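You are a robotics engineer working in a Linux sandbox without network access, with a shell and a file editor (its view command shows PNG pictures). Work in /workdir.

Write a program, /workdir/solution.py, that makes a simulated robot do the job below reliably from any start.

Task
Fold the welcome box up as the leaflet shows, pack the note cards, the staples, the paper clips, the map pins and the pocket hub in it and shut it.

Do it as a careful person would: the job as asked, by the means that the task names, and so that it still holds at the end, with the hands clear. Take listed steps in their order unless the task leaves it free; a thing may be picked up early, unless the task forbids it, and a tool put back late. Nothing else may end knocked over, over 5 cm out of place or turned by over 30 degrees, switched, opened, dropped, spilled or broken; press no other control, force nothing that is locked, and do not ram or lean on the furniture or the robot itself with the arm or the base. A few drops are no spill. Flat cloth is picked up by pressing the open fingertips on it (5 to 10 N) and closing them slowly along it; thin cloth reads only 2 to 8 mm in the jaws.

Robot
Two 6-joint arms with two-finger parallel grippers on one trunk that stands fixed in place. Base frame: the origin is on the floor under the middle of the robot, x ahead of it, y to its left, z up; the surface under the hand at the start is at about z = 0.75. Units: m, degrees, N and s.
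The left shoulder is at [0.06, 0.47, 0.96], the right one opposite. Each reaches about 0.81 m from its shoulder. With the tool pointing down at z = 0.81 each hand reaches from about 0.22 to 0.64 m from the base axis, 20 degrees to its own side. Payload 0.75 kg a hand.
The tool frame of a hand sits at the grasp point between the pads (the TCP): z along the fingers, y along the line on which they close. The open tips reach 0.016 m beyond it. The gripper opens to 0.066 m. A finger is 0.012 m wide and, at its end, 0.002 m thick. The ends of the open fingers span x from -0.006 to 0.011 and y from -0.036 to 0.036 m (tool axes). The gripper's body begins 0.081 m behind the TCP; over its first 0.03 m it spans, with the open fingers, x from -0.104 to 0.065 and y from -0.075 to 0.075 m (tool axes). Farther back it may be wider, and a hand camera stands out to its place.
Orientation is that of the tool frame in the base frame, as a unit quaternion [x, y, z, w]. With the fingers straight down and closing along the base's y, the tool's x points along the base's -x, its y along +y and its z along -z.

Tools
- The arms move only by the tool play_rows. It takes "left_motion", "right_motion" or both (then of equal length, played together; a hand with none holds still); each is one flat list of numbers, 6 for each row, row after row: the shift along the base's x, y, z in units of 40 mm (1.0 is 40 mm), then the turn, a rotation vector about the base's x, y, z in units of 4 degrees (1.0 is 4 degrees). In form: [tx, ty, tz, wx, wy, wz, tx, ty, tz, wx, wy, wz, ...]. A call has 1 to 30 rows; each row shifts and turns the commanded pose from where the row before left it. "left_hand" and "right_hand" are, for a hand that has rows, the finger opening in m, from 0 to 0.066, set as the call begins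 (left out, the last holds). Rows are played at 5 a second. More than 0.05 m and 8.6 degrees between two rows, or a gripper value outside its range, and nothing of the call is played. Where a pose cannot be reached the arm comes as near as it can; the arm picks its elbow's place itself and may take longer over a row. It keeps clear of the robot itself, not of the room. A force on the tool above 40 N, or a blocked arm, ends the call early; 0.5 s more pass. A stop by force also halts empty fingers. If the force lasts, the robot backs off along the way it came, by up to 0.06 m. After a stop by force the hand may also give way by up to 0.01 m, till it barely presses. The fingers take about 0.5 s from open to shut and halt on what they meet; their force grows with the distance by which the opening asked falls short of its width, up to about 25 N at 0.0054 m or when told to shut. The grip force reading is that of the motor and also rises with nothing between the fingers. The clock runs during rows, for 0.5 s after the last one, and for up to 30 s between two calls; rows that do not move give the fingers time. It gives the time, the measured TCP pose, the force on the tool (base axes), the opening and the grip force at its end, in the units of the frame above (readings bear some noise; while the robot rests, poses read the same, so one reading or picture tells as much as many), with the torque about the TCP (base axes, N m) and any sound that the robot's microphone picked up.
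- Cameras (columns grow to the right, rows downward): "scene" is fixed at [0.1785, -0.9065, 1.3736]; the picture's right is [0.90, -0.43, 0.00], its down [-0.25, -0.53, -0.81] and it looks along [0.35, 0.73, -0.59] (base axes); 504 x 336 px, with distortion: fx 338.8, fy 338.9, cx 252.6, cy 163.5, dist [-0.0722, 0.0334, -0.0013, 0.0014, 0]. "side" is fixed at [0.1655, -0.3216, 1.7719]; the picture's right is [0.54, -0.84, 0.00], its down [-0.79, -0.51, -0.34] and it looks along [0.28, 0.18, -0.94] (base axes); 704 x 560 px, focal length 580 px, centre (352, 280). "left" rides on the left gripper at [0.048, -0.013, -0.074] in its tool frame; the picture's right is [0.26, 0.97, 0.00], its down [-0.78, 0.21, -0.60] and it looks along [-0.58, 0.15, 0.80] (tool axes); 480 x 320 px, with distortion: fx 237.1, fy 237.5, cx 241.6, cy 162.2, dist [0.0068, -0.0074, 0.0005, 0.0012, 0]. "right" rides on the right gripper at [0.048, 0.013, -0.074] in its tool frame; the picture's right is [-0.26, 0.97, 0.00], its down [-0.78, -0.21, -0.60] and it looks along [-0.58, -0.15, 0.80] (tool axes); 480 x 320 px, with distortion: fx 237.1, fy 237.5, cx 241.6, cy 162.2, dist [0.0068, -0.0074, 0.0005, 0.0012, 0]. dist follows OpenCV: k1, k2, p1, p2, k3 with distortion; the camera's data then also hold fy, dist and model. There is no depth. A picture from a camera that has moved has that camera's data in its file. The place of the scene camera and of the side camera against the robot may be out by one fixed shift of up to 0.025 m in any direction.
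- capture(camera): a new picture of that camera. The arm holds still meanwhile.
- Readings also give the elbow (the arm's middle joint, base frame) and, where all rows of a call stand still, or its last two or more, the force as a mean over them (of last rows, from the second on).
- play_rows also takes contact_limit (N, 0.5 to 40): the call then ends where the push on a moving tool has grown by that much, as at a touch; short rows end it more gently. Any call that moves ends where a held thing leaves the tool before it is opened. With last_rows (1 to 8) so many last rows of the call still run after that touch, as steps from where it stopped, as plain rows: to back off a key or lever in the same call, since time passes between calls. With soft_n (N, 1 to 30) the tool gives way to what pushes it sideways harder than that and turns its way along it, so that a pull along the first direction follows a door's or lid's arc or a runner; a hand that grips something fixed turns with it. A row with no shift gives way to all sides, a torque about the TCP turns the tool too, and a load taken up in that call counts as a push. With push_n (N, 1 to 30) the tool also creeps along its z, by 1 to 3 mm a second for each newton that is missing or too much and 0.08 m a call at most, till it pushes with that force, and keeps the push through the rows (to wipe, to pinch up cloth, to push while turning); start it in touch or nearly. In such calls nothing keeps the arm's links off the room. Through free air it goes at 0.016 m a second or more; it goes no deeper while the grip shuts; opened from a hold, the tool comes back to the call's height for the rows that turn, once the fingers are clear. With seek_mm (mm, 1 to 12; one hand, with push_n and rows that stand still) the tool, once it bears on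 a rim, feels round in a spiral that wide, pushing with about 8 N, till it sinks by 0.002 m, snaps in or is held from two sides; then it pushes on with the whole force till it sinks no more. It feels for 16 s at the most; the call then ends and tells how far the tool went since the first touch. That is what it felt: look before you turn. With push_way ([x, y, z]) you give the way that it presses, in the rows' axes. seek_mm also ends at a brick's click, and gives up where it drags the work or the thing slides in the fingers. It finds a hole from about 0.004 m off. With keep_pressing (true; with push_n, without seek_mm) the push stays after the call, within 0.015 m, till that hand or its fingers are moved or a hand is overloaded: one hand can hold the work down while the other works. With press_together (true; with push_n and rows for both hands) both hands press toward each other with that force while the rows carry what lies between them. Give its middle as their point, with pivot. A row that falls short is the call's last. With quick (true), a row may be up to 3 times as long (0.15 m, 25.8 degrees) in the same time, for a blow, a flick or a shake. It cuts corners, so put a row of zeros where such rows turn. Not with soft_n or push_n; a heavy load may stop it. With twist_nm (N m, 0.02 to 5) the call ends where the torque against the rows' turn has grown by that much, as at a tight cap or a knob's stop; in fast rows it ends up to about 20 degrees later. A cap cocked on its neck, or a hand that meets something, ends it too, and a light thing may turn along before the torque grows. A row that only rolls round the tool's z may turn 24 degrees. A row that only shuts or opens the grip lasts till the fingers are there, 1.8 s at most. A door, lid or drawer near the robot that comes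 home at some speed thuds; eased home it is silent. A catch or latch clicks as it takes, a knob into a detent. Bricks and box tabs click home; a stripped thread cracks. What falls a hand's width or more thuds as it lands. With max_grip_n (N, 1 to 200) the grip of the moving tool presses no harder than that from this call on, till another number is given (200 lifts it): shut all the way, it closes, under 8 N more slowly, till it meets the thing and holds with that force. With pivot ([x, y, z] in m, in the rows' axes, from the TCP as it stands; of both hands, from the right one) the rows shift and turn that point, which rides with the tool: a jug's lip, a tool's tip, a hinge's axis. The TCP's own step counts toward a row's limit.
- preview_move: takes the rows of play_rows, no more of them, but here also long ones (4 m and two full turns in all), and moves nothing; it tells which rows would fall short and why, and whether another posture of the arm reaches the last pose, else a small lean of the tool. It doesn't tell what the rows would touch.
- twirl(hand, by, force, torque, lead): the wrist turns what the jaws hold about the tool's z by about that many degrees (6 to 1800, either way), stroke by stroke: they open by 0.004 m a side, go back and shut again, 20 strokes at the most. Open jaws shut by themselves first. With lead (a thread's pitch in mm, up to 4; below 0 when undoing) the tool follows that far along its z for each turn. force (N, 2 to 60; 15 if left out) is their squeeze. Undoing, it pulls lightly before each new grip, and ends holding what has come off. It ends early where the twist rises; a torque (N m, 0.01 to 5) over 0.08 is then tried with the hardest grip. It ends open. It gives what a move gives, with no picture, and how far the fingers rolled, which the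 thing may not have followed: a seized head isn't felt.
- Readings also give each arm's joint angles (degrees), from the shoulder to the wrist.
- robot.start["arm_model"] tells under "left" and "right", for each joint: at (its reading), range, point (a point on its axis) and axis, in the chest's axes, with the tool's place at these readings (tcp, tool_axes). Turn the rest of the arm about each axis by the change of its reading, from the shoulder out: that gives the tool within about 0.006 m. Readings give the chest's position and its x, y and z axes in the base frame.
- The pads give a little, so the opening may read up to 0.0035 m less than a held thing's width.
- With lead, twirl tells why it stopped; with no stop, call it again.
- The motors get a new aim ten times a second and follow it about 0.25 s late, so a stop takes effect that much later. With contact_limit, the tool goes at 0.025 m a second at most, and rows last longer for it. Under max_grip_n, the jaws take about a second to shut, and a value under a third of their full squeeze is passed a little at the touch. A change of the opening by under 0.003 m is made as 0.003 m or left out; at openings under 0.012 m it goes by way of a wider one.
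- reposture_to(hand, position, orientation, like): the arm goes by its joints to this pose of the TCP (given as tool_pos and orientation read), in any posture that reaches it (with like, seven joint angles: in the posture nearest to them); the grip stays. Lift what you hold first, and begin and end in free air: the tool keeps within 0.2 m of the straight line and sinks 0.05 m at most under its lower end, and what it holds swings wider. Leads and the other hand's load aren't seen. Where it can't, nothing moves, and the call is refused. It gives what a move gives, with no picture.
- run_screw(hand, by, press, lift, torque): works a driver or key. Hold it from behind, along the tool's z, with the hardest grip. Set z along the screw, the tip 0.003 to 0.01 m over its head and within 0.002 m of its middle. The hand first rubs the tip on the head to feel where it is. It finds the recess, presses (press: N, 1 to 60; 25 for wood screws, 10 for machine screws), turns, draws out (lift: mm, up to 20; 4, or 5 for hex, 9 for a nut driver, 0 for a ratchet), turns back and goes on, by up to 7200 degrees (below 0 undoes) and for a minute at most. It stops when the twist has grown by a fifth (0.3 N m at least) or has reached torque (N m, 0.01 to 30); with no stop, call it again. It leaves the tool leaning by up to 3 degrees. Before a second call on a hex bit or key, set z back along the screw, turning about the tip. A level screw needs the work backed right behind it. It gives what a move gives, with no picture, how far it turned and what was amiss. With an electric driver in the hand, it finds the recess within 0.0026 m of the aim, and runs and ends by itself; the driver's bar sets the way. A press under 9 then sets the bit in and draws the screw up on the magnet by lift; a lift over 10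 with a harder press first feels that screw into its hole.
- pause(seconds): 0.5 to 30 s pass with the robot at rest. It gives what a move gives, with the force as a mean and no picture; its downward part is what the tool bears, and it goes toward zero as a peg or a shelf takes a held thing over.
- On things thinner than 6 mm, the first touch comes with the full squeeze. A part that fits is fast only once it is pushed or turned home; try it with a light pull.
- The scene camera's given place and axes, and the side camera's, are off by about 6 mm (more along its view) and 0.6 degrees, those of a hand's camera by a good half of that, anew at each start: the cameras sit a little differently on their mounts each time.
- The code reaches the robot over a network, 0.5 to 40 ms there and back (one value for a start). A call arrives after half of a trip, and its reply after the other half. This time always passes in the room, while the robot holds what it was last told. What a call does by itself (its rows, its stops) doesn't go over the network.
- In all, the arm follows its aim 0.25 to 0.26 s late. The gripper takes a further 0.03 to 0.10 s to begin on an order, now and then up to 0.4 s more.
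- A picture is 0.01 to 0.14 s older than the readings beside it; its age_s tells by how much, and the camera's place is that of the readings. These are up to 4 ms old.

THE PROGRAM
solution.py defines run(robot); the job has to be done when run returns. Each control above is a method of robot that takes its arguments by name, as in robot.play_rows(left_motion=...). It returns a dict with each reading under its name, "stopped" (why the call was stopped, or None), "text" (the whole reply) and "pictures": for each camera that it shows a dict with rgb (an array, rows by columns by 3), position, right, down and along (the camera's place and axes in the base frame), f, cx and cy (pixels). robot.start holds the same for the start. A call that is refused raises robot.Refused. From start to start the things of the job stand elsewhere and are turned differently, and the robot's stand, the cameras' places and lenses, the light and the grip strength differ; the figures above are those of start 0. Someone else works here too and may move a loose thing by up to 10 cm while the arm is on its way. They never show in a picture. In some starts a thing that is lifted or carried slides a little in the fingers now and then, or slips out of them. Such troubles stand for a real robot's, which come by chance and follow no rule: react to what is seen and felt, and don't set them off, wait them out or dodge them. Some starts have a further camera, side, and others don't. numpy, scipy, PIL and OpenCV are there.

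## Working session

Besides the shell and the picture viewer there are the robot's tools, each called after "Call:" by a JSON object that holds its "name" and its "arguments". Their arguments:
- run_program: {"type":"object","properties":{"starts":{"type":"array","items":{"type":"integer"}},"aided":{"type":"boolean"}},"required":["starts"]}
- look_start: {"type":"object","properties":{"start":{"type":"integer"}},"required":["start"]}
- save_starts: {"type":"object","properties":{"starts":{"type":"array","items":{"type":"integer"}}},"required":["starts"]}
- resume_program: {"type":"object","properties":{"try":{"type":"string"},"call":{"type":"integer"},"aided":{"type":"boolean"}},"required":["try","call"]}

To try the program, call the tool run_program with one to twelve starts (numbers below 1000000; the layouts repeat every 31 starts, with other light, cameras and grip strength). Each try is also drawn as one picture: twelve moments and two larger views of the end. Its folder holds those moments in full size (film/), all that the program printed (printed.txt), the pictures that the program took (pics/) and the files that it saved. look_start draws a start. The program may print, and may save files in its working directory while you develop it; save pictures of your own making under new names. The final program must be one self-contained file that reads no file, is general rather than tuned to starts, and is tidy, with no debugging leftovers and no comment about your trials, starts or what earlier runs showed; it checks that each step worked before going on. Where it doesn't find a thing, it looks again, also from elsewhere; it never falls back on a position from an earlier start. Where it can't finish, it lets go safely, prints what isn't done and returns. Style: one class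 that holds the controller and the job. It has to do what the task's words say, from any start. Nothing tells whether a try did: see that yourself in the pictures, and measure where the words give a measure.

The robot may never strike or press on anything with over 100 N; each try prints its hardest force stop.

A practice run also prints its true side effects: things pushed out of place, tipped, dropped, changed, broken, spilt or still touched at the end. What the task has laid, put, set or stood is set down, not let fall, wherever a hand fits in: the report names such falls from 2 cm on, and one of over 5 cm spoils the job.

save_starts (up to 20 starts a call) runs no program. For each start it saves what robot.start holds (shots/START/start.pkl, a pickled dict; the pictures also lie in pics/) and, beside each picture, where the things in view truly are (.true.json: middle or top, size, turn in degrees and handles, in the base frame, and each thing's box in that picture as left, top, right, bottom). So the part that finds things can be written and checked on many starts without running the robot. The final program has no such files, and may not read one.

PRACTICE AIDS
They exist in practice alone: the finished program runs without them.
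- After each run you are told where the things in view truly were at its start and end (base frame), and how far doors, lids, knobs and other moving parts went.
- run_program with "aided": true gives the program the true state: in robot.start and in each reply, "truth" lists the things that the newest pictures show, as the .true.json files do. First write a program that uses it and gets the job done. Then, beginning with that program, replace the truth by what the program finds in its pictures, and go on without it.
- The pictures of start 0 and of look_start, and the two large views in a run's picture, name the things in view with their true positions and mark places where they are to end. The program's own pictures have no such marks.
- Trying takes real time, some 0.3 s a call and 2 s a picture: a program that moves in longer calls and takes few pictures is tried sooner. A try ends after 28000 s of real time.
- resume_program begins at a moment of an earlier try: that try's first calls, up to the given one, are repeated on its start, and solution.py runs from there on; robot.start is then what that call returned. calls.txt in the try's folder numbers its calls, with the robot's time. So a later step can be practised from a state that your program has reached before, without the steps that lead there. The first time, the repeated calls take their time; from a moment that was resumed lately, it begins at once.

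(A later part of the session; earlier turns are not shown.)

Call:
{"name": "run_program", "arguments": {"starts": [124,139,140,142,144,145,147,149,153,159,163,166], "aided": true}}

```text
start 124: the program ran to its end; ended at 2066 s after 1004 calls; force stops 0; side effects: none; picture: runs/121_start124/film.png
truly, at the start (base frame, m): welcome box middle [0.347, -0.19, 0.751], turned 152.0 degrees; note cards middle [0.362, 0.132, 0.763], turned 91.0 degrees; welcome box inside top [0.346, -0.191, 0.753], turned 152.0 degrees; staples middle [0.447, 0.101, 0.762], turned 176.0 degrees; paper clips middle [0.447, 0.167, 0.764], turned -179.0 degrees; map pins middle [0.544, 0.094, 0.764], turned 174.0 degrees; pocket hub middle [0.544, 0.162, 0.762], turned -180.0 degrees; goods tray middle [0.46, 0.128, 0.754], turned 88.0 degrees; welcome box front wall middle [0.396, -0.096, 0.751], turned to -0.0 degrees (shut 90.0, open 0.0); welcome box wall top middle [0.409, -0.072, 0.751], turned to -0.0 degrees (shut 90.0, open 0.0); welcome box right side middle [0.236, -0.131, 0.751], turned to 0.0 degrees (shut 90.0, open 0.0); welcome box right front ear middle [0.286, -0.036, 0.751], turned to -0.0 degrees (shut 90.0, open 0.0); welcome box inner wall middle [0.422, -0.048, 0.751], turned to -0.0 degrees (shut 90.0, open 0.0); welcome box back wall middle [0.297, -0.283, 0.751], turned to -0.0 degrees (shut 90.0, open 0.0); welcome box left side middle [0.458, -0.249, 0.751], turned to 0.0 degrees (shut 90.0, open 0.0); welcome box right back ear middle [0.187, -0.224, 0.751], turned to 0.0 degrees (shut 90.0, open 0.0)
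truly, at the end (base frame, m): welcome box middle [0.382, -0.075, 0.751], turned -170.0 degrees; note cards middle [0.382, -0.083, 0.762], turned 101.0 degrees; staples middle [0.324, -0.059, 0.761], turned 99.0 degrees; paper clips middle [0.429, -0.036, 0.763], turned -79.0 degrees; map pins middle [0.339, -0.128, 0.763], turned 100.0 degrees; pocket hub middle [0.442, -0.101, 0.761], turned 100.0 degrees; welcome box right back ear middle [0.323, -0.164, 0.775], turned to 90.5 degrees (shut 90.0, open 0.0); welcome box back wall middle [0.397, -0.156, 0.776], turned to 87.3 degrees (shut 90.0, open 0.0); welcome box left back ear middle [0.469, -0.139, 0.775], turned to 90.1 degrees (shut 90.0, open 0.0); welcome box right lid wing middle [0.288, -0.095, 0.784], turned to 92.6 degrees (shut 90.0, open 0.0); welcome box lid middle [0.384, -0.082, 0.802], turned to 90.8 degrees (shut 90.0, open 0.0); welcome box right side middle [0.283, -0.092, 0.776], turned to 91.6 degrees (shut 90.0, open 0.0); goods tray middle [0.46, 0.129, 0.754], turned 88.0 degrees; box leaflet middle [0.717, -0.398, 0.883], turned -94.0 degrees; welcome box left lid wing middle [0.477, -0.061, 0.784], turned to 95.0 degrees (shut 90.0, open 0.0); welcome box left side middle [0.482, -0.057, 0.776], turned to 91.5 degrees (shut 90.0, open 0.0)
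truly, parts that move: welcome box front wall turns from 90 (shut) to 0 (open) degrees: -0 at the start, -3.2 to 90.6 on the way, 89.4 at the end; welcome box wall top turns from 90 (shut) to 0 (open) degrees: -0 at the start, -0.2 to 98.3 on the way, 90.5 at the end; welcome box right side turns from 90 (shut) to 0 (open) degrees: 0 at the start, 0 to 155.8 on the way, 91.6 at the end; welcome box right front ear turns from 90 (shut) to 0 (open) degrees: -0 at the start, -63.8 to 147.7 on the way, 89.6 at the end; welcome box inner wall turns from 90 (shut) to 0 (open) degrees: -0 at the start, -0.7 to 109.6 on the way, 88.7 at the end; welcome box back wall turns from 90 (shut) to 0 (open) degrees: -0 at the start, -1.4 to 90.6 on the way, 87.3 at the end; welcome box left side turns from 90 (shut) to 0 (open) degrees: 0 at the start, 0 to 154.1 on the way, 91.5 at the end; welcome box right back ear turns from 90 (shut) to 0 (open) degrees: 0 at the start, -63.8 to 154.4 on the way, 90.5 at the end

start 139: the program ran to its end; ended at 1962 s after 978 calls; force stops 2, the hardest at 40 N; side effects: none; picture: runs/121_start139/film.png
truly, at the start (base frame, m): welcome box middle [0.349, -0.087, 0.751], turned -179.0 degrees; note cards middle [0.477, 0.352, 0.763], turned -9.0 degrees; welcome box inside top [0.349, -0.089, 0.753], turned -179.0 degrees; staples middle [0.431, 0.274, 0.762], turned 76.0 degrees; paper clips middle [0.496, 0.262, 0.764], turned 81.0 degrees; map pins middle [0.407, 0.18, 0.764], turned 74.0 degrees; pocket hub middle [0.473, 0.167, 0.762], turned 80.0 degrees; welcome box front wall middle [0.347, 0.019, 0.751], turned to -0.0 degrees (shut 90.0, open 0.0); welcome box wall top middle [0.346, 0.046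, 0.751], turned to -0.0 degrees (shut 90.0, open 0.0); welcome box inner wall middle [0.345, 0.073, 0.751], turned to -0.0 degrees (shut 90.0, open 0.0); welcome box left front ear middle [0.472, 0.023, 0.751], turned to -0.0 degrees (shut 90.0, open 0.0); welcome box right front ear middle [0.221, 0.018, 0.751], turned to -0.0 degrees (shut 90.0, open 0.0); welcome box left side middle [0.474, -0.084, 0.751], turned to 0.0 degrees (shut 90.0, open 0.0); welcome box right side middle [0.223, -0.09, 0.751], turned to 0.0 degrees (shut 90.0, open 0.0); welcome box back wall middle [0.351, -0.193, 0.751], turned to -0.0 degrees (shut 90.0, open 0.0); welcome box left back ear middle [0.476, -0.19, 0.751], turned to 0.0 degrees (shut 90.0, open 0.0)
truly, at the end (base frame, m): welcome box middle [0.423, -0.021, 0.751], turned -165.0 degrees; note cards middle [0.422, -0.027, 0.762], turned 105.0 degrees; staples middle [0.36, -0.013, 0.761], turned 103.0 degrees; paper clips middle [0.473, 0.021, 0.763], turned 110.0 degrees; map pins middle [0.38, -0.074, 0.763], turned 106.0 degrees; pocket hub middle [0.485, -0.046, 0.761], turned 104.0 degrees; goods tray middle [0.456, 0.256, 0.754], turned -12.0 degrees; welcome box right back ear middle [0.372, -0.116, 0.775], turned to 90.0 degrees (shut 90.0, open 0.0); welcome box back wall middle [0.444, -0.101, 0.776], turned to 87.3 degrees (shut 90.0, open 0.0); welcome box wall top middle [0.402, 0.054, 0.799], turned to 91.5 degrees (shut 90.0, open 0.0); welcome box front wall middle [0.401, 0.058, 0.776], turned to 89.4 degrees (shut 90.0, open 0.0); welcome box left front ear middle [0.472, 0.073, 0.775], turned to 89.6 degrees (shut 90.0, open 0.0); welcome box right lid wing middle [0.332, -0.049, 0.784], turned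 to 97.1 degrees (shut 90.0, open 0.0); welcome box lid flap middle [0.405, 0.046, 0.785], turned to 88.4 degrees (shut 90.0, open 0.0); welcome box inner wall middle [0.403, 0.051, 0.776], turned to 87.7 degrees (shut 90.0, open 0.0); welcome box right side middle [0.325, -0.048, 0.776], turned to 91.6 degrees (shut 90.0, open 0.0)
truly, parts that move: welcome box front wall turns from 90 (shut) to 0 (open) degrees: -0 at the start, -3.3 to 90.7 on the way, 89.4 at the end; welcome box wall top turns from 90 (shut) to 0 (open) degrees: -0 at the start, -0 to 98.3 on the way, 91.5 at the end; welcome box inner wall turns from 90 (shut) to 0 (open) degrees: -0 at the start, -0.7 to 108.8 on the way, 87.7 at the end; welcome box left front ear turns from 90 (shut) to 0 (open) degrees: -0 at the start, -52.2 to 147.2 on the way, 89.6 at the end; welcome box right front ear turns from 90 (shut) to 0 (open) degrees: -0 at the start, -46.7 to 147.7 on the way, 89.6 at the end; welcome box left side turns from 90 (shut) to 0 (open) degrees: 0 at the start, 0 to 152.4 on the way, 91.5 at the end; welcome box right side turns from 90 (shut) to 0 (open) degrees: 0 at the start, 0 to 151.1 on the way, 91.6 at the end; welcome box back wall turns from 90 (shut) to 0 (open) degrees: -0 at the start, -1.3 to 90.6 on the way, 87.3 at the end

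start 140: the program ran to its end; ended at 1823 s after 908 calls; force stops 0; side effects: none; picture: runs/121_start140/film.png
truly, at the start (base frame, m): welcome box middle [0.389, -0.136, 0.751], turned 178.0 degrees; note cards middle [0.576, 0.111, 0.763], turned -161.0 degrees; welcome box inside top [0.389, -0.138, 0.753], turned 178.0 degrees; staples middle [0.579, 0.202, 0.762], turned -76.0 degrees; paper clips middle [0.516, 0.182, 0.764], turned -71.0 degrees; map pins middle [0.556, 0.296, 0.764], turned -78.0 degrees; pocket hub middle [0.491, 0.275, 0.762], turned -72.0 degrees; welcome box right front ear middle [0.267, -0.025, 0.751], turned to -0.0 degrees (shut 90.0, open 0.0); welcome box right side middle [0.264, -0.132, 0.751], turned to 0.0 degrees (shut 90.0, open 0.0); welcome box front wall middle [0.392, -0.03, 0.751], turned to -0.0 degrees (shut 90.0, open 0.0); welcome box wall top middle [0.393, -0.003, 0.751], turned to -0.0 degrees (shut 90.0, open 0.0); welcome box inner wall middle [0.394, 0.024, 0.751], turned to -0.0 degrees (shut 90.0, open 0.0); welcome box right back ear middle [0.261, -0.237, 0.751], turned to 0.0 degrees (shut 90.0, open 0.0); goods tray middle [0.548, 0.206, 0.754], turned -164.0 degrees; welcome box back wall middle [0.386, -0.242, 0.751], turned to -0.0 degrees (shut 90.0, open 0.0); welcome box left front ear middle [0.518, -0.032, 0.751], turned to -0.0 degrees (shut 90.0, open 0.0)
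truly, at the end (base frame, m): welcome box middle [0.395, 0.001, 0.751], turned -176.0 degrees; note cards middle [0.392, -0.013, 0.762], turned 95.0 degrees; welcome box inside top [0.395, -0.001, 0.753], turned -176.0 degrees; staples middle [0.336, 0.018, 0.761], turned -87.0 degrees; paper clips middle [0.446, 0.03, 0.763], turned -87.0 degrees; map pins middle [0.341, -0.043, 0.763], turned -86.0 degrees; pocket hub middle [0.451, -0.036, 0.761], turned -86.0 degrees; goods tray middle [0.55, 0.206, 0.754], turned -164.0 degrees; welcome box wall top middle [0.39, 0.079, 0.799], turned to 92.8 degrees (shut 90.0, open 0.0); welcome box front wall middle [0.39, 0.083, 0.776], turned to 89.4 degrees (shut 90.0, open 0.0); welcome box lid flap middle [0.39, 0.071, 0.792], turned to 90.1 degrees (shut 90.0, open 0.0); welcome box right front ear middle [0.318, 0.074, 0.775], turned to 89.6 degrees (shut 90.0, open 0.0); welcome box right back ear middle [0.327, -0.082, 0.775], turned to 90.0 degrees (shut 90.0, open 0.0); welcome box inner wall middle [0.39, 0.076, 0.776], turned to 86.3 degrees (shut 90.0, open 0.0); welcome box back wall middle [0.401, -0.082, 0.776], turned to 87.0 degrees (shut 90.0, open 0.0); welcome box left front ear middle [0.461, 0.084, 0.775], turned to 89.6 degrees (shut 90.0, open 0.0)
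truly, parts that move: welcome box right front ear turns from 90 (shut) to 0 (open) degrees: -0 at the start, -66.9 to 147 on the way, 89.6 at the end; welcome box right side turns from 90 (shut) to 0 (open) degrees: 0 at the start, 0 to 156.9 on the way, 91.2 at the end; welcome box front wall turns from 90 (shut) to 0 (open) degrees: -0 at the start, -2.4 to 90.7 on the way, 89.4 at the end; welcome box wall top turns from 90 (shut) to 0 (open) degrees: -0 at the start, -0.1 to 98.5 on the way, 92.8 at the end; welcome box inner wall turns from 90 (shut) to 0 (open) degrees: -0 at the start, -0.8 to 109.2 on the way, 86.3 at the end; welcome box right back ear turns from 90 (shut) to 0 (open) degrees: 0 at the start, -66.8 to 152.7 on the way, 90 at the end; welcome box back wall turns from 90 (shut) to 0 (open) degrees: -0 at the start, -1.1 to 90.6 on the way, 87 at the end; welcome box left front ear turns from 90 (shut) to 0 (open) degrees: -0 at the start, -41.6 to 147 on the way, 89.6 at the end

start 142: the program ran to its end; ended at 2241 s after 1113 calls; force stops 0; side effects: none; picture: runs/121_start142/film.png
truly, at the start (base frame, m): welcome box middle [0.338, -0.164, 0.751], turned -178.0 degrees; note cards middle [0.526, 0.102, 0.763], turned -126.0 degrees; welcome box inside top [0.338, -0.166, 0.753], turned -178.0 degrees; staples middle [0.477, 0.178, 0.762], turned -41.0 degrees; paper clips middle [0.437, 0.126, 0.764], turned -36.0 degrees; map pins middle [0.405, 0.243, 0.764], turned -43.0 degrees; pocket hub middle [0.363, 0.189, 0.762], turned -37.0 degrees; welcome box front wall middle [0.334, -0.059, 0.751], turned to -0.0 degrees (shut 90.0, open 0.0); welcome box wall top middle [0.333, -0.031, 0.751],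 turned to -0.0 degrees (shut 90.0, open 0.0); welcome box right side middle [0.212, -0.169, 0.751], turned to 0.0 degrees (shut 90.0, open 0.0); welcome box inner wall middle [0.332, -0.005, 0.751], turned to 0.0 degrees (shut 90.0, open 0.0); welcome box right front ear middle [0.209, -0.062, 0.751], turned to -0.0 degrees (shut 90.0, open 0.0); welcome box left side middle [0.464, -0.16, 0.751], turned to 0.0 degrees (shut 90.0, open 0.0); welcome box back wall middle [0.342, -0.27, 0.751], turned to -0.0 degrees (shut 90.0, open 0.0); welcome box left front ear middle [0.46, -0.053, 0.751], turned to -0.0 degrees (shut 90.0, open 0.0); welcome box right back ear middle [0.217, -0.274, 0.751], turned to 0.0 degrees (shut 90.0, open 0.0)
truly, at the end (base frame, m): welcome box middle [0.322, -0.022, 0.751], turned -180.0 degrees; note cards middle [0.32, -0.029, 0.762], turned -91.0 degrees; welcome box inside top [0.322, -0.023, 0.753], turned -180.0 degrees; staples middle [0.264, 0.002, 0.761], turned -91.0 degrees; paper clips middle [0.375, 0.002, 0.763], turned -89.0 degrees; map pins middle [0.266, -0.063, 0.763], turned -90.0 degrees; pocket hub middle [0.377, -0.059, 0.761], turned 93.0 degrees; goods tray middle [0.457, 0.17, 0.754], turned -129.0 degrees; welcome box back wall middle [0.322, -0.104, 0.776], turned to 87.5 degrees (shut 90.0, open 0.0); welcome box left back ear middle [0.396, -0.099, 0.775], turned to 91.1 degrees (shut 90.0, open 0.0); welcome box right back ear middle [0.248, -0.099, 0.775], turned to 91.0 degrees (shut 90.0, open 0.0); welcome box wall top middle [0.322, 0.057, 0.799], turned to 91.4 degrees (shut 90.0, open 0.0); welcome box front wall middle [0.322, 0.06, 0.776], turned to 89.4 degrees (shut 90.0, open 0.0); welcome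 box inner wall middle [0.322, 0.053, 0.776], turned to 87.7 degrees (shut 90.0, open 0.0); welcome box lid flap middle [0.322, 0.049, 0.78], turned to 87.0 degrees (shut 90.0, open 0.0); welcome box lid middle [0.322, -0.029, 0.799], turned to 92.6 degrees (shut 90.0, open 0.0)
truly, parts that move: welcome box front wall turns from 90 (shut) to 0 (open) degrees: -0 at the start, -4.8 to 90.8 on the way, 89.4 at the end; welcome box wall top turns from 90 (shut) to 0 (open) degrees: -0 at the start, -0.2 to 98.5 on the way, 91.4 at the end; welcome box right side turns from 90 (shut) to 0 (open) degrees: 0 at the start, 0 to 149.1 on the way, 91.2 at the end; welcome box inner wall turns from 90 (shut) to 0 (open) degrees: 0 at the start, -1.1 to 110.1 on the way, 87.7 at the end; welcome box right front ear turns from 90 (shut) to 0 (open) degrees: -0 at the start, -38.4 to 147.9 on the way, 89.6 at the end; welcome box left side turns from 90 (shut) to 0 (open) degrees: 0 at the start, -0.1 to 150.3 on the way, 91.5 at the end; welcome box back wall turns from 90 (shut) to 0 (open) degrees: -0 at the start, -1 to 90.6 on the way, 87.5 at the end; welcome box left front ear turns from 90 (shut) to 0 (open) degrees: -0 at the start, -36.7 to 147.8 on the way, 89.6 at the end

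start 144: the program ran to its end; ended at 2079 s after 1001 calls; force stops 0; side effects: none; picture: runs/121_start144/film.png
truly, at the start (base frame, m): welcome box middle [0.481, -0.191, 0.751], turned 179.0 degrees; note cards middle [0.42, 0.151, 0.763], turned 70.0 degrees; welcome box inside top [0.481, -0.193, 0.753], turned 179.0 degrees; staples middle [0.489, 0.092, 0.762], turned 155.0 degrees; paper clips middle [0.512, 0.153, 0.764], turned 160.0 degrees; map pins middle [0.577, 0.051, 0.764], turned 153.0 degrees; pocket hub middle [0.601, 0.114, 0.762], turned 159.0 degrees; welcome box right side middle [0.356, -0.188, 0.751], turned to 0.0 degrees (shut 90.0, open 0.0); welcome box right front ear middle [0.359, -0.081, 0.751], turned to -0.0 degrees (shut 90.0, open 0.0); welcome box right back ear middle [0.354, -0.293, 0.751], turned to 0.0 degrees (shut 90.0, open 0.0); welcome box front wall middle [0.484, -0.085, 0.751], turned to -0.0 degrees (shut 90.0, open 0.0); welcome box wall top middle [0.485, -0.058, 0.751], turned to -0.0 degrees (shut 90.0, open 0.0); welcome box inner wall middle [0.485, -0.031, 0.751], turned to -0.0 degrees (shut 90.0, open 0.0); goods tray middle [0.51, 0.113, 0.754], turned 67.0 degrees; welcome box back wall middle [0.479, -0.297, 0.751], turned to -0.0 degrees (shut 90.0, open 0.0); welcome box right lid wing middle [0.361, -0.398, 0.751], turned to 0.0 degrees (shut 90.0, open 0.0)
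truly, at the end (base frame, m): welcome box middle [0.368, -0.059, 0.751], turned -180.0 degrees; note cards middle [0.366, -0.067, 0.762], turned 91.0 degrees; welcome box inside top [0.368, -0.06, 0.753], turned -180.0 degrees; staples middle [0.313, -0.037, 0.761], turned 88.0 degrees; paper clips middle [0.424, -0.036, 0.763], turned 92.0 degrees; map pins middle [0.317, -0.102, 0.763], turned 90.0 degrees; pocket hub middle [0.424, -0.093, 0.761], turned 91.0 degrees; welcome box back wall middle [0.369, -0.141, 0.776], turned to 87.4 degrees (shut 90.0, open 0.0); welcome box right back ear middle [0.295, -0.137, 0.775], turned to 89.8 degrees (shut 90.0, open 0.0); welcome box left back ear middle [0.442, -0.137, 0.775], turned to 90.4 degrees (shut 90.0, open 0.0); welcome box lid middle [0.368, -0.066, 0.8], turned to 92.3 degrees (shut 90.0, open 0.0); welcome box right lid wing middle [0.273, -0.063, 0.781], turned to 96.1 degrees (shut 90.0, open 0.0); welcome box right side middle [0.268, -0.059, 0.776], turned to 91.6 degrees (shut 90.0, open 0.0); goods tray middle [0.51, 0.113, 0.754], turned 67.0 degrees; welcome box left lid wing middle [0.465, -0.063, 0.781], turned to 92.7 degrees (shut 90.0, open 0.0); welcome box left side middle [0.469, -0.059, 0.776], turned to 91.6 degrees (shut 90.0, open 0.0)
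truly, parts that move: welcome box right side turns from 90 (shut) to 0 (open) degrees: 0 at the start, 0 to 150.6 on the way, 91.6 at the end; welcome box right front ear turns from 90 (shut) to 0 (open) degrees: -0 at the start, -44.3 to 147.5 on the way, 89.6 at the end; welcome box right back ear turns from 90 (shut) to 0 (open) degrees: 0 at the start, -44.2 to 153.6 on the way, 89.8 at the end; welcome box front wall turns from 90 (shut) to 0 (open) degrees: -0 at the start, -3 to 90.7 on the way, 89.4 at the end; welcome box wall top turns from 90 (shut) to 0 (open) degrees: -0 at the start, -0.2 to 98.6 on the way, 93.6 at the end; welcome box inner wall turns from 90 (shut) to 0 (open) degrees: -0 at the start, -1.1 to 110 on the way, 85.5 at the end; welcome box back wall turns from 90 (shut) to 0 (open) degrees: -0 at the start, -0.8 to 90.6 on the way, 87.4 at the end; welcome box right lid wing turns from 90 (shut) to 0 (open) degrees: 0 at the start, 0 to 161.9 on the way, 96.1 at the end

start 145: the program ran to its end; ended at 2091 s after 1021 calls; force stops 0; side effects: none; picture: runs/121_start145/film.png
truly, at the start (base frame, m): welcome box middle [0.474, -0.243, 0.751], turned -166.0 degrees; note cards middle [0.385, 0.15, 0.763], turned 96.0 degrees; welcome box inside top [0.474, -0.244, 0.753], turned -166.0 degrees; staples middle [0.472, 0.127, 0.762], turned -179.0 degrees; paper clips middle [0.467, 0.193, 0.764], turned -174.0 degrees; map pins middle [0.569, 0.128, 0.764], turned 179.0 degrees; pocket hub middle [0.564, 0.195, 0.762], turned -175.0 degrees; goods tray middle [0.483, 0.155, 0.754], turned 93.0 degrees; welcome box right front ear middle [0.326, -0.168, 0.751], turned to -0.0 degrees (shut 90.0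, open 0.0); welcome box inner wall middle [0.436, -0.087, 0.751], turned to -0.0 degrees (shut 90.0, open 0.0); welcome box wall top middle [0.442, -0.113, 0.751], turned to -0.0 degrees (shut 90.0, open 0.0); welcome box front wall middle [0.449, -0.14, 0.751], turned to -0.0 degrees (shut 90.0, open 0.0); welcome box right side middle [0.352, -0.272, 0.751], turned to 0.0 degrees (shut 90.0, open 0.0); welcome box left front ear middle [0.57, -0.108, 0.751], turned to -0.0 degrees (shut 90.0, open 0.0); welcome box right back ear middle [0.377, -0.375, 0.751], turned to 0.0 degrees (shut 90.0, open 0.0); welcome box left side middle [0.596, -0.213, 0.751], turned to 0.0 degrees (shut 90.0, open 0.0)
truly, at the end (base frame, m): welcome box middle [0.384, -0.052, 0.751], turned -176.0 degrees; note cards middle [0.385, -0.062, 0.762], turned 95.0 degrees; staples middle [0.328, -0.03, 0.761], turned 93.0 degrees; paper clips middle [0.436, -0.013, 0.763], turned -86.0 degrees; map pins middle [0.336, -0.1, 0.763], turned 95.0 degrees; pocket hub middle [0.442, -0.084, 0.761], turned 95.0 degrees; welcome box right back ear middle [0.316, -0.136, 0.775], turned to 89.8 degrees (shut 90.0, open 0.0); welcome box back wall middle [0.39, -0.135, 0.776], turned to 87.2 degrees (shut 90.0, open 0.0); goods tray middle [0.483, 0.155, 0.754], turned 93.0 degrees; welcome box left back ear middle [0.464, -0.125, 0.775], turned to 89.6 degrees (shut 90.0, open 0.0); welcome box lid middle [0.384, -0.06, 0.802], turned to 90.6 degrees (shut 90.0, open 0.0); welcome box right lid wing middle [0.289, -0.063, 0.784], turned to 95.3 degrees (shut 90.0, open 0.0); welcome box right side middle [0.283, -0.06, 0.776], turned to 91.6 degrees (shut 90.0, open 0.0); welcome box wall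 top middle [0.378, 0.026, 0.799], turned to 91.6 degrees (shut 90.0, open 0.0); welcome box front wall middle [0.377, 0.029, 0.776], turned to 89.4 degrees (shut 90.0, open 0.0)
truly, parts that move: welcome box right front ear turns from 90 (shut) to 0 (open) degrees: -0 at the start, -43.7 to 147.9 on the way, 89.6 at the end; welcome box inner wall turns from 90 (shut) to 0 (open) degrees: -0 at the start, -1.1 to 109.1 on the way, 87.6 at the end; welcome box wall top turns from 90 (shut) to 0 (open) degrees: -0 at the start, -0.1 to 98.5 on the way, 91.6 at the end; welcome box front wall turns from 90 (shut) to 0 (open) degrees: -0 at the start, -2.8 to 90.9 on the way, 89.4 at the end; welcome box right side turns from 90 (shut) to 0 (open) degrees: 0 at the start, 0 to 150.5 on the way, 91.6 at the end; welcome box left front ear turns from 90 (shut) to 0 (open) degrees: -0 at the start, -47.2 to 147 on the way, 89.6 at the end; welcome box right back ear turns from 90 (shut) to 0 (open) degrees: 0 at the start, -43.7 to 153.3 on the way, 89.8 at the end; welcome box left side turns from 90 (shut) to 0 (open) degrees: 0 at the start, 0 to 152.9 on the way, 91.2 at the end

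start 147: the program ran to its end; ended at 2148 s after 1045 calls; force stops 0; side effects: none; picture: runs/121_start147/film.png
truly, at the start (base frame, m): welcome box middle [0.477, -0.179, 0.751], turned 155.0 degrees; note cards middle [0.661, 0.174, 0.763], turned -80.0 degrees; welcome box inside top [0.476, -0.181, 0.753], turned 155.0 degrees; staples middle [0.572, 0.192, 0.762], turned 5.0 degrees; paper clips middle [0.582, 0.126, 0.764], turned 10.0 degrees; map pins middle [0.475, 0.185, 0.764], turned 3.0 degrees; pocket hub middle [0.485, 0.117, 0.762], turned 9.0 degrees; welcome box right side middle [0.363, -0.126, 0.751], turned to 0.0 degrees (shut 90.0, open 0.0); welcome box right front ear middle [0.408, -0.029, 0.751], turned to -0.0 degrees (shut 90.0, open 0.0); welcome box right back ear middle [0.319, -0.222, 0.751], turned to 0.0 degrees (shut 90.0, open 0.0); welcome box front wall middle [0.522, -0.083, 0.751], turned to -0.0 degrees (shut 90.0, open 0.0); goods tray middle [0.564, 0.163, 0.754], turned -83.0 degrees; welcome box wall top middle [0.533, -0.058, 0.751], turned to -0.0 degrees (shut 90.0, open 0.0); welcome box back wall middle [0.433, -0.275, 0.751], turned to -0.0 degrees (shut 90.0, open 0.0); welcome box inner wall middle [0.544, -0.034, 0.751], turned to -0.0 degrees (shut 90.0, open 0.0); welcome box right lid wing middle [0.284, -0.32, 0.751], turned to 0.0 degrees (shut 90.0, open 0.0)
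truly, at the end (base frame, m): welcome box middle [0.376, -0.061, 0.751], turned -170.0 degrees; note cards middle [0.374, -0.068, 0.762], turned -80.0 degrees; welcome box inside top [0.376, -0.063, 0.753], turned -170.0 degrees; staples middle [0.316, -0.047, 0.761], turned -81.0 degrees; paper clips middle [0.424, -0.025, 0.763], turned -80.0 degrees; map pins middle [0.33, -0.107, 0.763], turned -81.0 degrees; pocket hub middle [0.435, -0.089, 0.761], turned -78.0 degrees; welcome box back wall middle [0.39, -0.143, 0.776], turned to 87.4 degrees (shut 90.0, open 0.0); welcome box left back ear middle [0.462, -0.126, 0.775], turned to 90.4 degrees (shut 90.0, open 0.0); welcome box right lid wing middle [0.282, -0.081, 0.782], turned to 95.3 degrees (shut 90.0, open 0.0); welcome box lid middle [0.377, -0.068, 0.8], turned to 92.1 degrees (shut 90.0, open 0.0); welcome box right side middle [0.276, -0.078, 0.776], turned to 91.6 degrees (shut 90.0, open 0.0); goods tray middle [0.565, 0.165, 0.754], turned -85.0 degrees; welcome box wall top middle [0.362, 0.016, 0.799], turned to 91.2 degrees (shut 90.0, open 0.0); welcome box left lid wing middle [0.471, -0.049, 0.782], turned to 93.8 degrees (shut 90.0, open 0.0); welcome box front wall middle [0.362, 0.02, 0.776], turned to 89.4 degrees (shut 90.0, open 0.0)
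truly, parts that move: welcome box right side turns from 90 (shut) to 0 (open) degrees: 0 at the start, 0 to 149.5 on the way, 91.6 at the end; welcome box right front ear turns from 90 (shut) to 0 (open) degrees: -0 at the start, -40.6 to 147.9 on the way, 89.6 at the end; welcome box right back ear turns from 90 (shut) to 0 (open) degrees: 0 at the start, -40.7 to 154.5 on the way, 90.5 at the end; welcome box front wall turns from 90 (shut) to 0 (open) degrees: -0 at the start, -3.3 to 90.8 on the way, 89.4 at the end; welcome box wall top turns from 90 (shut) to 0 (open) degrees: -0 at the start, -0.1 to 98.4 on the way, 91.2 at the end; welcome box back wall turns from 90 (shut) to 0 (open) degrees: -0 at the start, -1 to 90.6 on the way, 87.4 at the end; welcome box inner wall turns from 90 (shut) to 0 (open) degrees: -0 at the start, -1.2 to 109.6 on the way, 88 at the end; welcome box right lid wing turns from 90 (shut) to 0 (open) degrees: 0 at the start, 0 to 162.8 on the way, 95.3 at the end

start 149: the program ran to its end; ended at 2069 s after 994 calls; force stops 0; side effects: none; picture: runs/121_start149/film.png
truly, at the start (base frame, m): welcome box middle [0.4, -0.269, 0.751], turned -165.0 degrees; note cards middle [0.551, 0.028, 0.763], turned -113.0 degrees; welcome box inside top [0.401, -0.271, 0.753], turned -165.0 degrees; staples middle [0.487, 0.091, 0.762], turned -28.0 degrees; paper clips middle [0.459, 0.031, 0.764], turned -23.0 degrees; map pins middle [0.401, 0.138, 0.764], turned -30.0 degrees; pocket hub middle [0.373, 0.076, 0.762], turned -24.0 degrees; welcome box left side middle [0.522, -0.238, 0.751], turned to 0.0 degrees (shut 90.0, open 0.0); welcome box back wall middle [0.427, -0.372, 0.751], turned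 to -0.0 degrees (shut 90.0, open 0.0); welcome box front wall middle [0.374, -0.167, 0.751], turned to -0.0 degrees (shut 90.0, open 0.0); welcome box left back ear middle [0.548, -0.34, 0.751], turned to 0.0 degrees (shut 90.0, open 0.0); welcome box wall top middle [0.367, -0.141, 0.751], turned to -0.0 degrees (shut 90.0, open 0.0); welcome box left front ear middle [0.495, -0.134, 0.751], turned to -0.0 degrees (shut 90.0, open 0.0); welcome box right side middle [0.279, -0.301, 0.751], turned to 0.0 degrees (shut 90.0, open 0.0); goods tray middle [0.463, 0.072, 0.754], turned -116.0 degrees; welcome box inner wall middle [0.36, -0.115, 0.751], turned to -0.0 degrees (shut 90.0, open 0.0)
truly, at the end (base frame, m): welcome box middle [0.352, -0.112, 0.751], turned 174.0 degrees; note cards middle [0.352, -0.123, 0.762], turned -97.0 degrees; welcome box inside top [0.352, -0.114, 0.753], turned 174.0 degrees; staples middle [0.3, -0.082, 0.761], turned -96.0 degrees; paper clips middle [0.408, -0.089, 0.763], turned -95.0 degrees; map pins middle [0.291, -0.147, 0.763], turned -95.0 degrees; pocket hub middle [0.403, -0.161, 0.761], turned -95.0 degrees; welcome box back wall middle [0.344, -0.194, 0.776], turned to 87.4 degrees (shut 90.0, open 0.0); welcome box left back ear middle [0.418, -0.197, 0.775], turned to 90.9 degrees (shut 90.0, open 0.0); welcome box lid middle [0.352, -0.119, 0.8], turned to 92.5 degrees (shut 90.0, open 0.0); welcome box left lid wing middle [0.447, -0.126, 0.781], turned to 94.7 degrees (shut 90.0, open 0.0); welcome box right lid wing middle [0.257, -0.106, 0.781], turned to 93.7 degrees (shut 90.0, open 0.0); welcome box left side middle [0.453, -0.123, 0.776], turned to 91.6 degrees (shut 90.0, open 0.0); welcome box right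 side middle [0.252, -0.102, 0.776], turned to 91.5 degrees (shut 90.0, open 0.0); welcome box wall top middle [0.361, -0.034, 0.8], turned to 90.5 degrees (shut 90.0, open 0.0); welcome box lid flap middle [0.36, -0.042, 0.78], turned to 87.1 degrees (shut 90.0, open 0.0)
truly, parts that move: welcome box left side turns from 90 (shut) to 0 (open) degrees: 0 at the start, 0 to 155.7 on the way, 91.6 at the end; welcome box back wall turns from 90 (shut) to 0 (open) degrees: -0 at the start, -1.1 to 90.6 on the way, 87.4 at the end; welcome box front wall turns from 90 (shut) to 0 (open) degrees: -0 at the start, -3.7 to 90.9 on the way, 89.4 at the end; welcome box left back ear turns from 90 (shut) to 0 (open) degrees: 0 at the start, -64.3 to 154.4 on the way, 90.9 at the end; welcome box wall top turns from 90 (shut) to 0 (open) degrees: -0 at the start, -0 to 99 on the way, 90.5 at the end; welcome box left front ear turns from 90 (shut) to 0 (open) degrees: -0 at the start, -64.4 to 148.4 on the way, 89.6 at the end; welcome box right side turns from 90 (shut) to 0 (open) degrees: 0 at the start, 0 to 149.4 on the way, 91.5 at the end; welcome box inner wall turns from 90 (shut) to 0 (open) degrees: -0 at the start, -1.1 to 109.7 on the way, 88.7 at the end

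start 153: the program ran to its end; ended at 1851 s after 897 calls; force stops 0; side effects: none; picture: runs/121_start153/film.png
truly, at the start (base frame, m): welcome box middle [0.407, -0.18, 0.751], turned 160.0 degrees; note cards middle [0.367, 0.118, 0.763], turned 119.0 degrees; welcome box inside top [0.406, -0.181, 0.753], turned 160.0 degrees; staples middle [0.456, 0.13, 0.762], turned -156.0 degrees; paper clips middle [0.426, 0.189, 0.764], turned -151.0 degrees; map pins middle [0.545, 0.169, 0.764], turned -158.0 degrees; pocket hub middle [0.514, 0.229, 0.762], turned -152.0 degrees; goods tray middle [0.455, 0.161, 0.754], turned 116.0 degrees; welcome box right front ear middle [0.326, -0.036, 0.751], turned to -0.0 degrees (shut 90.0, open 0.0); welcome box right side middle [0.289, -0.137, 0.751], turned to 0.0 degrees (shut 90.0, open 0.0); welcome box front wall middle [0.443, -0.08, 0.751], turned to -0.0 degrees (shut 90.0, open 0.0); welcome box wall top middle [0.452, -0.055, 0.751], turned to -0.0 degrees (shut 90.0, open 0.0); welcome box inner wall middle [0.462, -0.029, 0.751], turned to -0.0 degrees (shut 90.0, open 0.0); welcome box right back ear middle [0.253, -0.235, 0.751], turned to 0.0 degrees (shut 90.0, open 0.0); welcome box back wall middle [0.37, -0.279, 0.751], turned to -0.0 degrees (shut 90.0, open 0.0); welcome box left front ear middle [0.561, -0.122, 0.751], turned to -0.0 degrees (shut 90.0, open 0.0)
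truly, at the end (base frame, m): welcome box middle [0.374, -0.073, 0.751], turned -177.0 degrees; note cards middle [0.374, -0.082, 0.762], turned 93.0 degrees; welcome box inside top [0.374, -0.074, 0.753], turned -177.0 degrees; staples middle [0.319, -0.052, 0.761], turned 92.0 degrees; paper clips middle [0.425, -0.044, 0.763], turned -89.0 degrees; map pins middle [0.321, -0.112, 0.763], turned 94.0 degrees; pocket hub middle [0.433, -0.108, 0.761], turned 91.0 degrees; welcome box right back ear middle [0.304, -0.154, 0.775], turned to 90.7 degrees (shut 90.0, open 0.0); welcome box back wall middle [0.378, -0.155, 0.776], turned to 87.4 degrees (shut 90.0, open 0.0); welcome box left back ear middle [0.451, -0.147, 0.775], turned to 90.5 degrees (shut 90.0, open 0.0); goods tray middle [0.454, 0.163, 0.754], turned 114.0 degrees; box leaflet middle [0.69, -0.4, 0.883], turned -88.0 degrees; welcome box lid middle [0.374, -0.08, 0.799], turned to 92.9 degrees (shut 90.0, open 0.0); welcome box right lid wing middle [0.278, -0.081, 0.781], turned to 92.8 degrees (shut 90.0, open 0.0); welcome box right side middle [0.273, -0.078, 0.776], turned to 91.5 degrees (shut 90.0, open 0.0); welcome box left lid wing middle [0.47, -0.072, 0.781], turned to 93.2 degrees (shut 90.0, open 0.0)
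truly, parts that move: welcome box right front ear turns from 90 (shut) to 0 (open) degrees: -0 at the start, -52.9 to 148 on the way, 89.6 at the end; welcome box right side turns from 90 (shut) to 0 (open) degrees: 0 at the start, 0 to 152.4 on the way, 91.5 at the end; welcome box front wall turns from 90 (shut) to 0 (open) degrees: -0 at the start, -3.3 to 90.9 on the way, 89.4 at the end; welcome box wall top turns from 90 (shut) to 0 (open) degrees: -0 at the start, -0.1 to 98.8 on the way, 90.4 at the end; welcome box inner wall turns from 90 (shut) to 0 (open) degrees: -0 at the start, -0.9 to 109.6 on the way, 88.8 at the end; welcome box right back ear turns from 90 (shut) to 0 (open) degrees: 0 at the start, -52.9 to 154.9 on the way, 90.7 at the end; welcome box back wall turns from 90 (shut) to 0 (open) degrees: -0 at the start, -1.1 to 90.6 on the way, 87.4 at the end; welcome box left front ear turns from 90 (shut) to 0 (open) degrees: -0 at the start, -57 to 147.4 on the way, 89.6 at the end

start 159: the program ran to its end; ended at 1890 s after 932 calls; force stops 0; side effects: none; picture: runs/121_start159/film.png
truly, at the start (base frame, m): welcome box middle [0.356, -0.099, 0.751], turned 137.0 degrees; note cards middle [0.5, 0.336, 0.763], turned 58.0 degrees; welcome box inside top [0.355, -0.1, 0.753], turned 137.0 degrees; staples middle [0.554, 0.264, 0.762], turned 143.0 degrees; paper clips middle [0.59, 0.32, 0.764], turned 148.0 degrees; map pins middle [0.632, 0.206, 0.764], turned 141.0 degrees; pocket hub middle [0.669, 0.263, 0.762], turned 147.0 degrees; welcome box right front ear middle [0.339, 0.066, 0.751], turned to -0.0 degrees (shut 90.0, open 0.0); welcome box front wall middle [0.429, -0.022, 0.751],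 turned to -0.0 degrees (shut 90.0, open 0.0); welcome box right side middle [0.265, -0.012, 0.751], turned to 0.0 degrees (shut 90.0, open 0.0); welcome box wall top middle [0.448, -0.002, 0.751], turned to -0.0 degrees (shut 90.0, open 0.0); welcome box inner wall middle [0.466, 0.018, 0.751], turned to -0.0 degrees (shut 90.0, open 0.0); welcome box right back ear middle [0.193, -0.089, 0.751], turned to 0.0 degrees (shut 90.0, open 0.0); welcome box back wall middle [0.284, -0.176, 0.751], turned to -0.0 degrees (shut 90.0, open 0.0); welcome box left front ear middle [0.521, -0.107, 0.751], turned to -0.0 degrees (shut 90.0, open 0.0); welcome box left side middle [0.448, -0.185, 0.751], turned to 0.0 degrees (shut 90.0, open 0.0)
truly, at the end (base frame, m): welcome box middle [0.412, 0.019, 0.751], turned 175.0 degrees; note cards middle [0.409, 0.009, 0.762], turned 85.0 degrees; welcome box inside top [0.412, 0.017, 0.753], turned 175.0 degrees; staples middle [0.358, 0.043, 0.761], turned 84.0 degrees; paper clips middle [0.465, 0.04, 0.763], turned 83.0 degrees; map pins middle [0.355, -0.014, 0.763], turned 86.0 degrees; pocket hub middle [0.464, -0.028, 0.761], turned 85.0 degrees; goods tray middle [0.582, 0.279, 0.754], turned 55.0 degrees; welcome box right front ear middle [0.348, 0.104, 0.775], turned to 89.6 degrees (shut 90.0, open 0.0); welcome box wall top middle [0.419, 0.097, 0.8], turned to 89.7 degrees (shut 90.0, open 0.0); welcome box front wall middle [0.419, 0.101, 0.776], turned to 89.4 degrees (shut 90.0, open 0.0); welcome box inner wall middle [0.419, 0.093, 0.776], turned to 89.5 degrees (shut 90.0, open 0.0); welcome box lid flap middle [0.418, 0.089, 0.781], turned to 87.4 degrees (shut 90.0, open 0.0); welcome box back wall middle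 [0.405, -0.063, 0.776], turned to 87.4 degrees (shut 90.0, open 0.0); welcome box right back ear middle [0.331, -0.052, 0.775], turned to 90.7 degrees (shut 90.0, open 0.0); welcome box left front ear middle [0.491, 0.091, 0.775], turned to 89.6 degrees (shut 90.0, open 0.0)
truly, parts that move: welcome box right front ear turns from 90 (shut) to 0 (open) degrees: -0 at the start, -65.2 to 147.5 on the way, 89.6 at the end; welcome box front wall turns from 90 (shut) to 0 (open) degrees: -0 at the start, -3.7 to 90.9 on the way, 89.4 at the end; welcome box right side turns from 90 (shut) to 0 (open) degrees: 0 at the start, 0 to 156.3 on the way, 91.5 at the end; welcome box wall top turns from 90 (shut) to 0 (open) degrees: -0 at the start, -0.1 to 98.1 on the way, 89.7 at the end; welcome box inner wall turns from 90 (shut) to 0 (open) degrees: -0 at the start, -0 to 110.6 on the way, 89.5 at the end; welcome box right back ear turns from 90 (shut) to 0 (open) degrees: 0 at the start, -65.2 to 153.6 on the way, 90.7 at the end; welcome box back wall turns from 90 (shut) to 0 (open) degrees: -0 at the start, -2.4 to 90.6 on the way, 87.4 at the end; welcome box left front ear turns from 90 (shut) to 0 (open) degrees: -0 at the start, -47.4 to 147 on the way, 89.6 at the end

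start 163: the program ran to its end; ended at 1974 s after 904 calls; force stops 0; side effects: none; picture: runs/121_start163/film.png
truly, at the start (base frame, m): welcome box middle [0.523, -0.32, 0.751], turned 163.0 degrees; note cards middle [0.388, 0.188, 0.763], turned -4.0 degrees; welcome box inside top [0.522, -0.321, 0.753], turned 163.0 degrees; staples middle [0.35, 0.106, 0.762], turned 81.0 degrees; paper clips middle [0.416, 0.1, 0.764], turned 86.0 degrees; map pins middle [0.334, 0.01, 0.764], turned 79.0 degrees; pocket hub middle [0.402, 0.004, 0.762], turned 85.0 degrees; goods tray middle [0.376, 0.091, 0.754], turned -7.0 degrees; welcome box right side middle [0.403, -0.282, 0.751], turned to 0.0 degrees (shut 90.0, open 0.0); welcome box right back ear middle [0.371, -0.383, 0.751], turned to 0.0 degrees (shut 90.0, open 0.0); welcome box right front ear middle [0.435, -0.18, 0.751], turned to -0.0 degrees (shut 90.0, open 0.0); welcome box back wall middle [0.491, -0.421, 0.751], turned to -0.0 degrees (shut 90.0, open 0.0); welcome box front wall middle [0.554, -0.219, 0.751], turned to -0.0 degrees (shut 90.0, open 0.0); welcome box wall top middle [0.562, -0.193, 0.751], turned to -0.0 degrees (shut 90.0, open 0.0); welcome box right lid wing middle [0.35, -0.485, 0.751], turned to 0.0 degrees (shut 90.0, open 0.0); welcome box inner wall middle [0.57, -0.167, 0.751], turned to -0.0 degrees (shut 90.0, open 0.0)
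truly, at the end (base frame, m): welcome box middle [0.311, -0.158, 0.751], turned 177.0 degrees; note cards middle [0.388, 0.188, 0.763], turned -4.0 degrees; welcome box inside top [0.311, -0.159, 0.753], turned 177.0 degrees; staples middle [0.257, -0.128, 0.761], turned 85.0 degrees; paper clips middle [0.366, -0.13, 0.763], turned 87.0 degrees; map pins middle [0.256, -0.195, 0.763], turned 85.0 degrees; pocket hub middle [0.402, 0.004, 0.762], turned 86.0 degrees; welcome box lid flap middle [0.297, -0.395, 0.894], turned to 59.4 degrees (shut 90.0, open 0.0); welcome box left lid wing middle [0.396, -0.334, 0.844], turned to 94.8 degrees (shut 90.0, open 0.0); welcome box lid middle [0.3, -0.338, 0.828], turned to -0.3 degrees (shut 90.0, open 0.0); welcome box right lid wing middle [0.205, -0.323, 0.844], turned to 93.1 degrees (shut 90.0, open 0.0); welcome box back wall middle [0.305, -0.258, 0.766], turned to 37.9 degrees (shut 90.0, open 0.0); welcome box left back ear middle [0.38, -0.24, 0.775], turned to 90.5 degrees (shut 90.0, open 0.0); welcome box right back ear middle [0.233, -0.231, 0.775], turned to 91.0 degrees (shut 90.0, open 0.0); welcome box left side middle [0.412, -0.164, 0.776], turned to 91.6 degrees (shut 90.0, open 0.0); welcome box right side middle [0.21, -0.152, 0.776], turned to 91.5 degrees (shut 90.0, open 0.0)
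truly, parts that move: welcome box right side turns from 90 (shut) to 0 (open) degrees: 0 at the start, 0 to 157.6 on the way, 91.5 at the end; welcome box right back ear turns from 90 (shut) to 0 (open) degrees: 0 at the start, -68.3 to 154.8 on the way, 91 at the end; welcome box right front ear turns from 90 (shut) to 0 (open) degrees: -0 at the start, -68.3 to 147.1 on the way, 89.6 at the end; welcome box back wall turns from 90 (shut) to 0 (open) degrees: -0 at the start, -1.7 to 86.5 on the way, 37.9 at the end; welcome box front wall turns from 90 (shut) to 0 (open) degrees: -0 at the start, -5.7 to 90.6 on the way, 89.4 at the end; welcome box wall top turns from 90 (shut) to 0 (open) degrees: -0 at the start, -0.1 to 98.7 on the way, 93.6 at the end; welcome box right lid wing turns from 90 (shut) to 0 (open) degrees: 0 at the start, 0 to 157.9 on the way, 93.1 at the end; welcome box inner wall turns from 90 (shut) to 0 (open) degrees: -0 at the start, -0.9 to 109.6 on the way, 85.5 at the end
Not done: packing the note cards, packing the pocket hub, shutting the lid; the note cards moved.

start 166: the program ran to its end; ended at 1909 s after 931 calls; force stops 0; side effects: none; picture: runs/121_start166/film.png
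truly, at the start (base frame, m): welcome box middle [0.484, -0.318, 0.751], turned 31.0 degrees; note cards middle [0.48, 0.163, 0.763], turned 78.0 degrees; welcome box inside top [0.483, -0.317, 0.753], turned 31.0 degrees; staples middle [0.556, 0.114, 0.762], turned 163.0 degrees; paper clips middle [0.571, 0.178, 0.764], turned 168.0 degrees; map pins middle [0.648, 0.084, 0.764], turned 161.0 degrees; pocket hub middle [0.664, 0.151, 0.762], turned 167.0 degrees; welcome box lid middle [0.379, -0.14, 0.751], turned to -0.0 degrees (shut 90.0, open 0.0); welcome box lid flap middle [0.331, -0.058, 0.751], turned to 0.0 degrees (shut 90.0, open 0.0); welcome box left lid wing middle [0.278, -0.196, 0.751], turned to 0.0 degrees (shut 90.0, open 0.0); welcome box back wall middle [0.431, -0.227, 0.751], turned to -0.0 degrees (shut 90.0, open 0.0); welcome box right lid wing middle [0.477, -0.079, 0.751], turned to 0.0 degrees (shut 90.0, open 0.0); welcome box left back ear middle [0.323, -0.291, 0.751], turned to 0.0 degrees (shut 90.0, open 0.0); goods tray middle [0.575, 0.137, 0.754], turned 75.0 degrees; welcome box right back ear middle [0.539, -0.164, 0.751], turned to 0.0 degrees (shut 90.0, open 0.0); welcome box left side middle [0.376, -0.382, 0.751], turned to 0.0 degrees (shut 90.0, open 0.0)
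truly, at the end (base frame, m): welcome box middle [0.368, -0.025, 0.751], turned -172.0 degrees; note cards middle [0.366, -0.036, 0.762], turned 97.0 degrees; welcome box inside top [0.368, -0.026, 0.753], turned -172.0 degrees; staples middle [0.311, -0.01, 0.761], turned 98.0 degrees; paper clips middle [0.421, 0.006, 0.763], turned 100.0 degrees; map pins middle [0.321, -0.072, 0.763], turned 97.0 degrees; pocket hub middle [0.427, -0.054, 0.761], turned 98.0 degrees; welcome box right back ear middle [0.305, -0.113, 0.775], turned to 89.7 degrees (shut 90.0, open 0.0); welcome box back wall middle [0.379, -0.107, 0.776], turned to 87.4 degrees (shut 90.0, open 0.0); welcome box left back ear middle [0.452, -0.092, 0.775], turned to 89.8 degrees (shut 90.0, open 0.0); welcome box wall top middle [0.357, 0.053, 0.799], turned to 90.9 degrees (shut 90.0, open 0.0); welcome box front wall middle [0.356, 0.056, 0.776], turned to 89.4 degrees (shut 90.0, open 0.0); welcome box lid middle [0.369, -0.032, 0.8], turned to 92.4 degrees (shut 90.0, open 0.0); welcome box left front ear middle [0.428, 0.063, 0.775], turned to 89.6 degrees (shut 90.0, open 0.0); welcome box right lid wing middle [0.273, -0.042, 0.781], turned to 91.8 degrees (shut 90.0, open 0.0); welcome box inner wall middle [0.357, 0.049, 0.776], turned to 88.3 degrees (shut 90.0, open 0.0)
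truly, parts that move: welcome box lid turns from 90 (shut) to 0 (open) degrees: -0 at the start, -1.4 to 92.4 on the way, 92.4 at the end; welcome box lid flap turns from 90 (shut) to 0 (open) degrees: 0 at the start, 0 to 112.9 on the way, 87.2 at the end; welcome box left lid wing turns from 90 (shut) to 0 (open) degrees: 0 at the start, 0 to 154.6 on the way, 88.5 at the end; welcome box back wall turns from 90 (shut) to 0 (open) degrees: -0 at the start, -1.8 to 90.6 on the way, 87.4 at the end; welcome box right lid wing turns from 90 (shut) to 0 (open) degrees: 0 at the start, 0 to 158.6 on the way, 91.8 at the end; welcome box left back ear turns from 90 (shut) to 0 (open) degrees: 0 at the start, -62.8 to 154.1 on the way, 89.8 at the end; welcome box right back ear turns from 90 (shut) to 0 (open) degrees: 0 at the start, -62.3 to 153.7 on the way, 89.7 at the end; welcome box left side turns from 90 (shut) to 0 (open) degrees: 0 at the start, 0 to 155.8 on the way, 90.1 at the end
```

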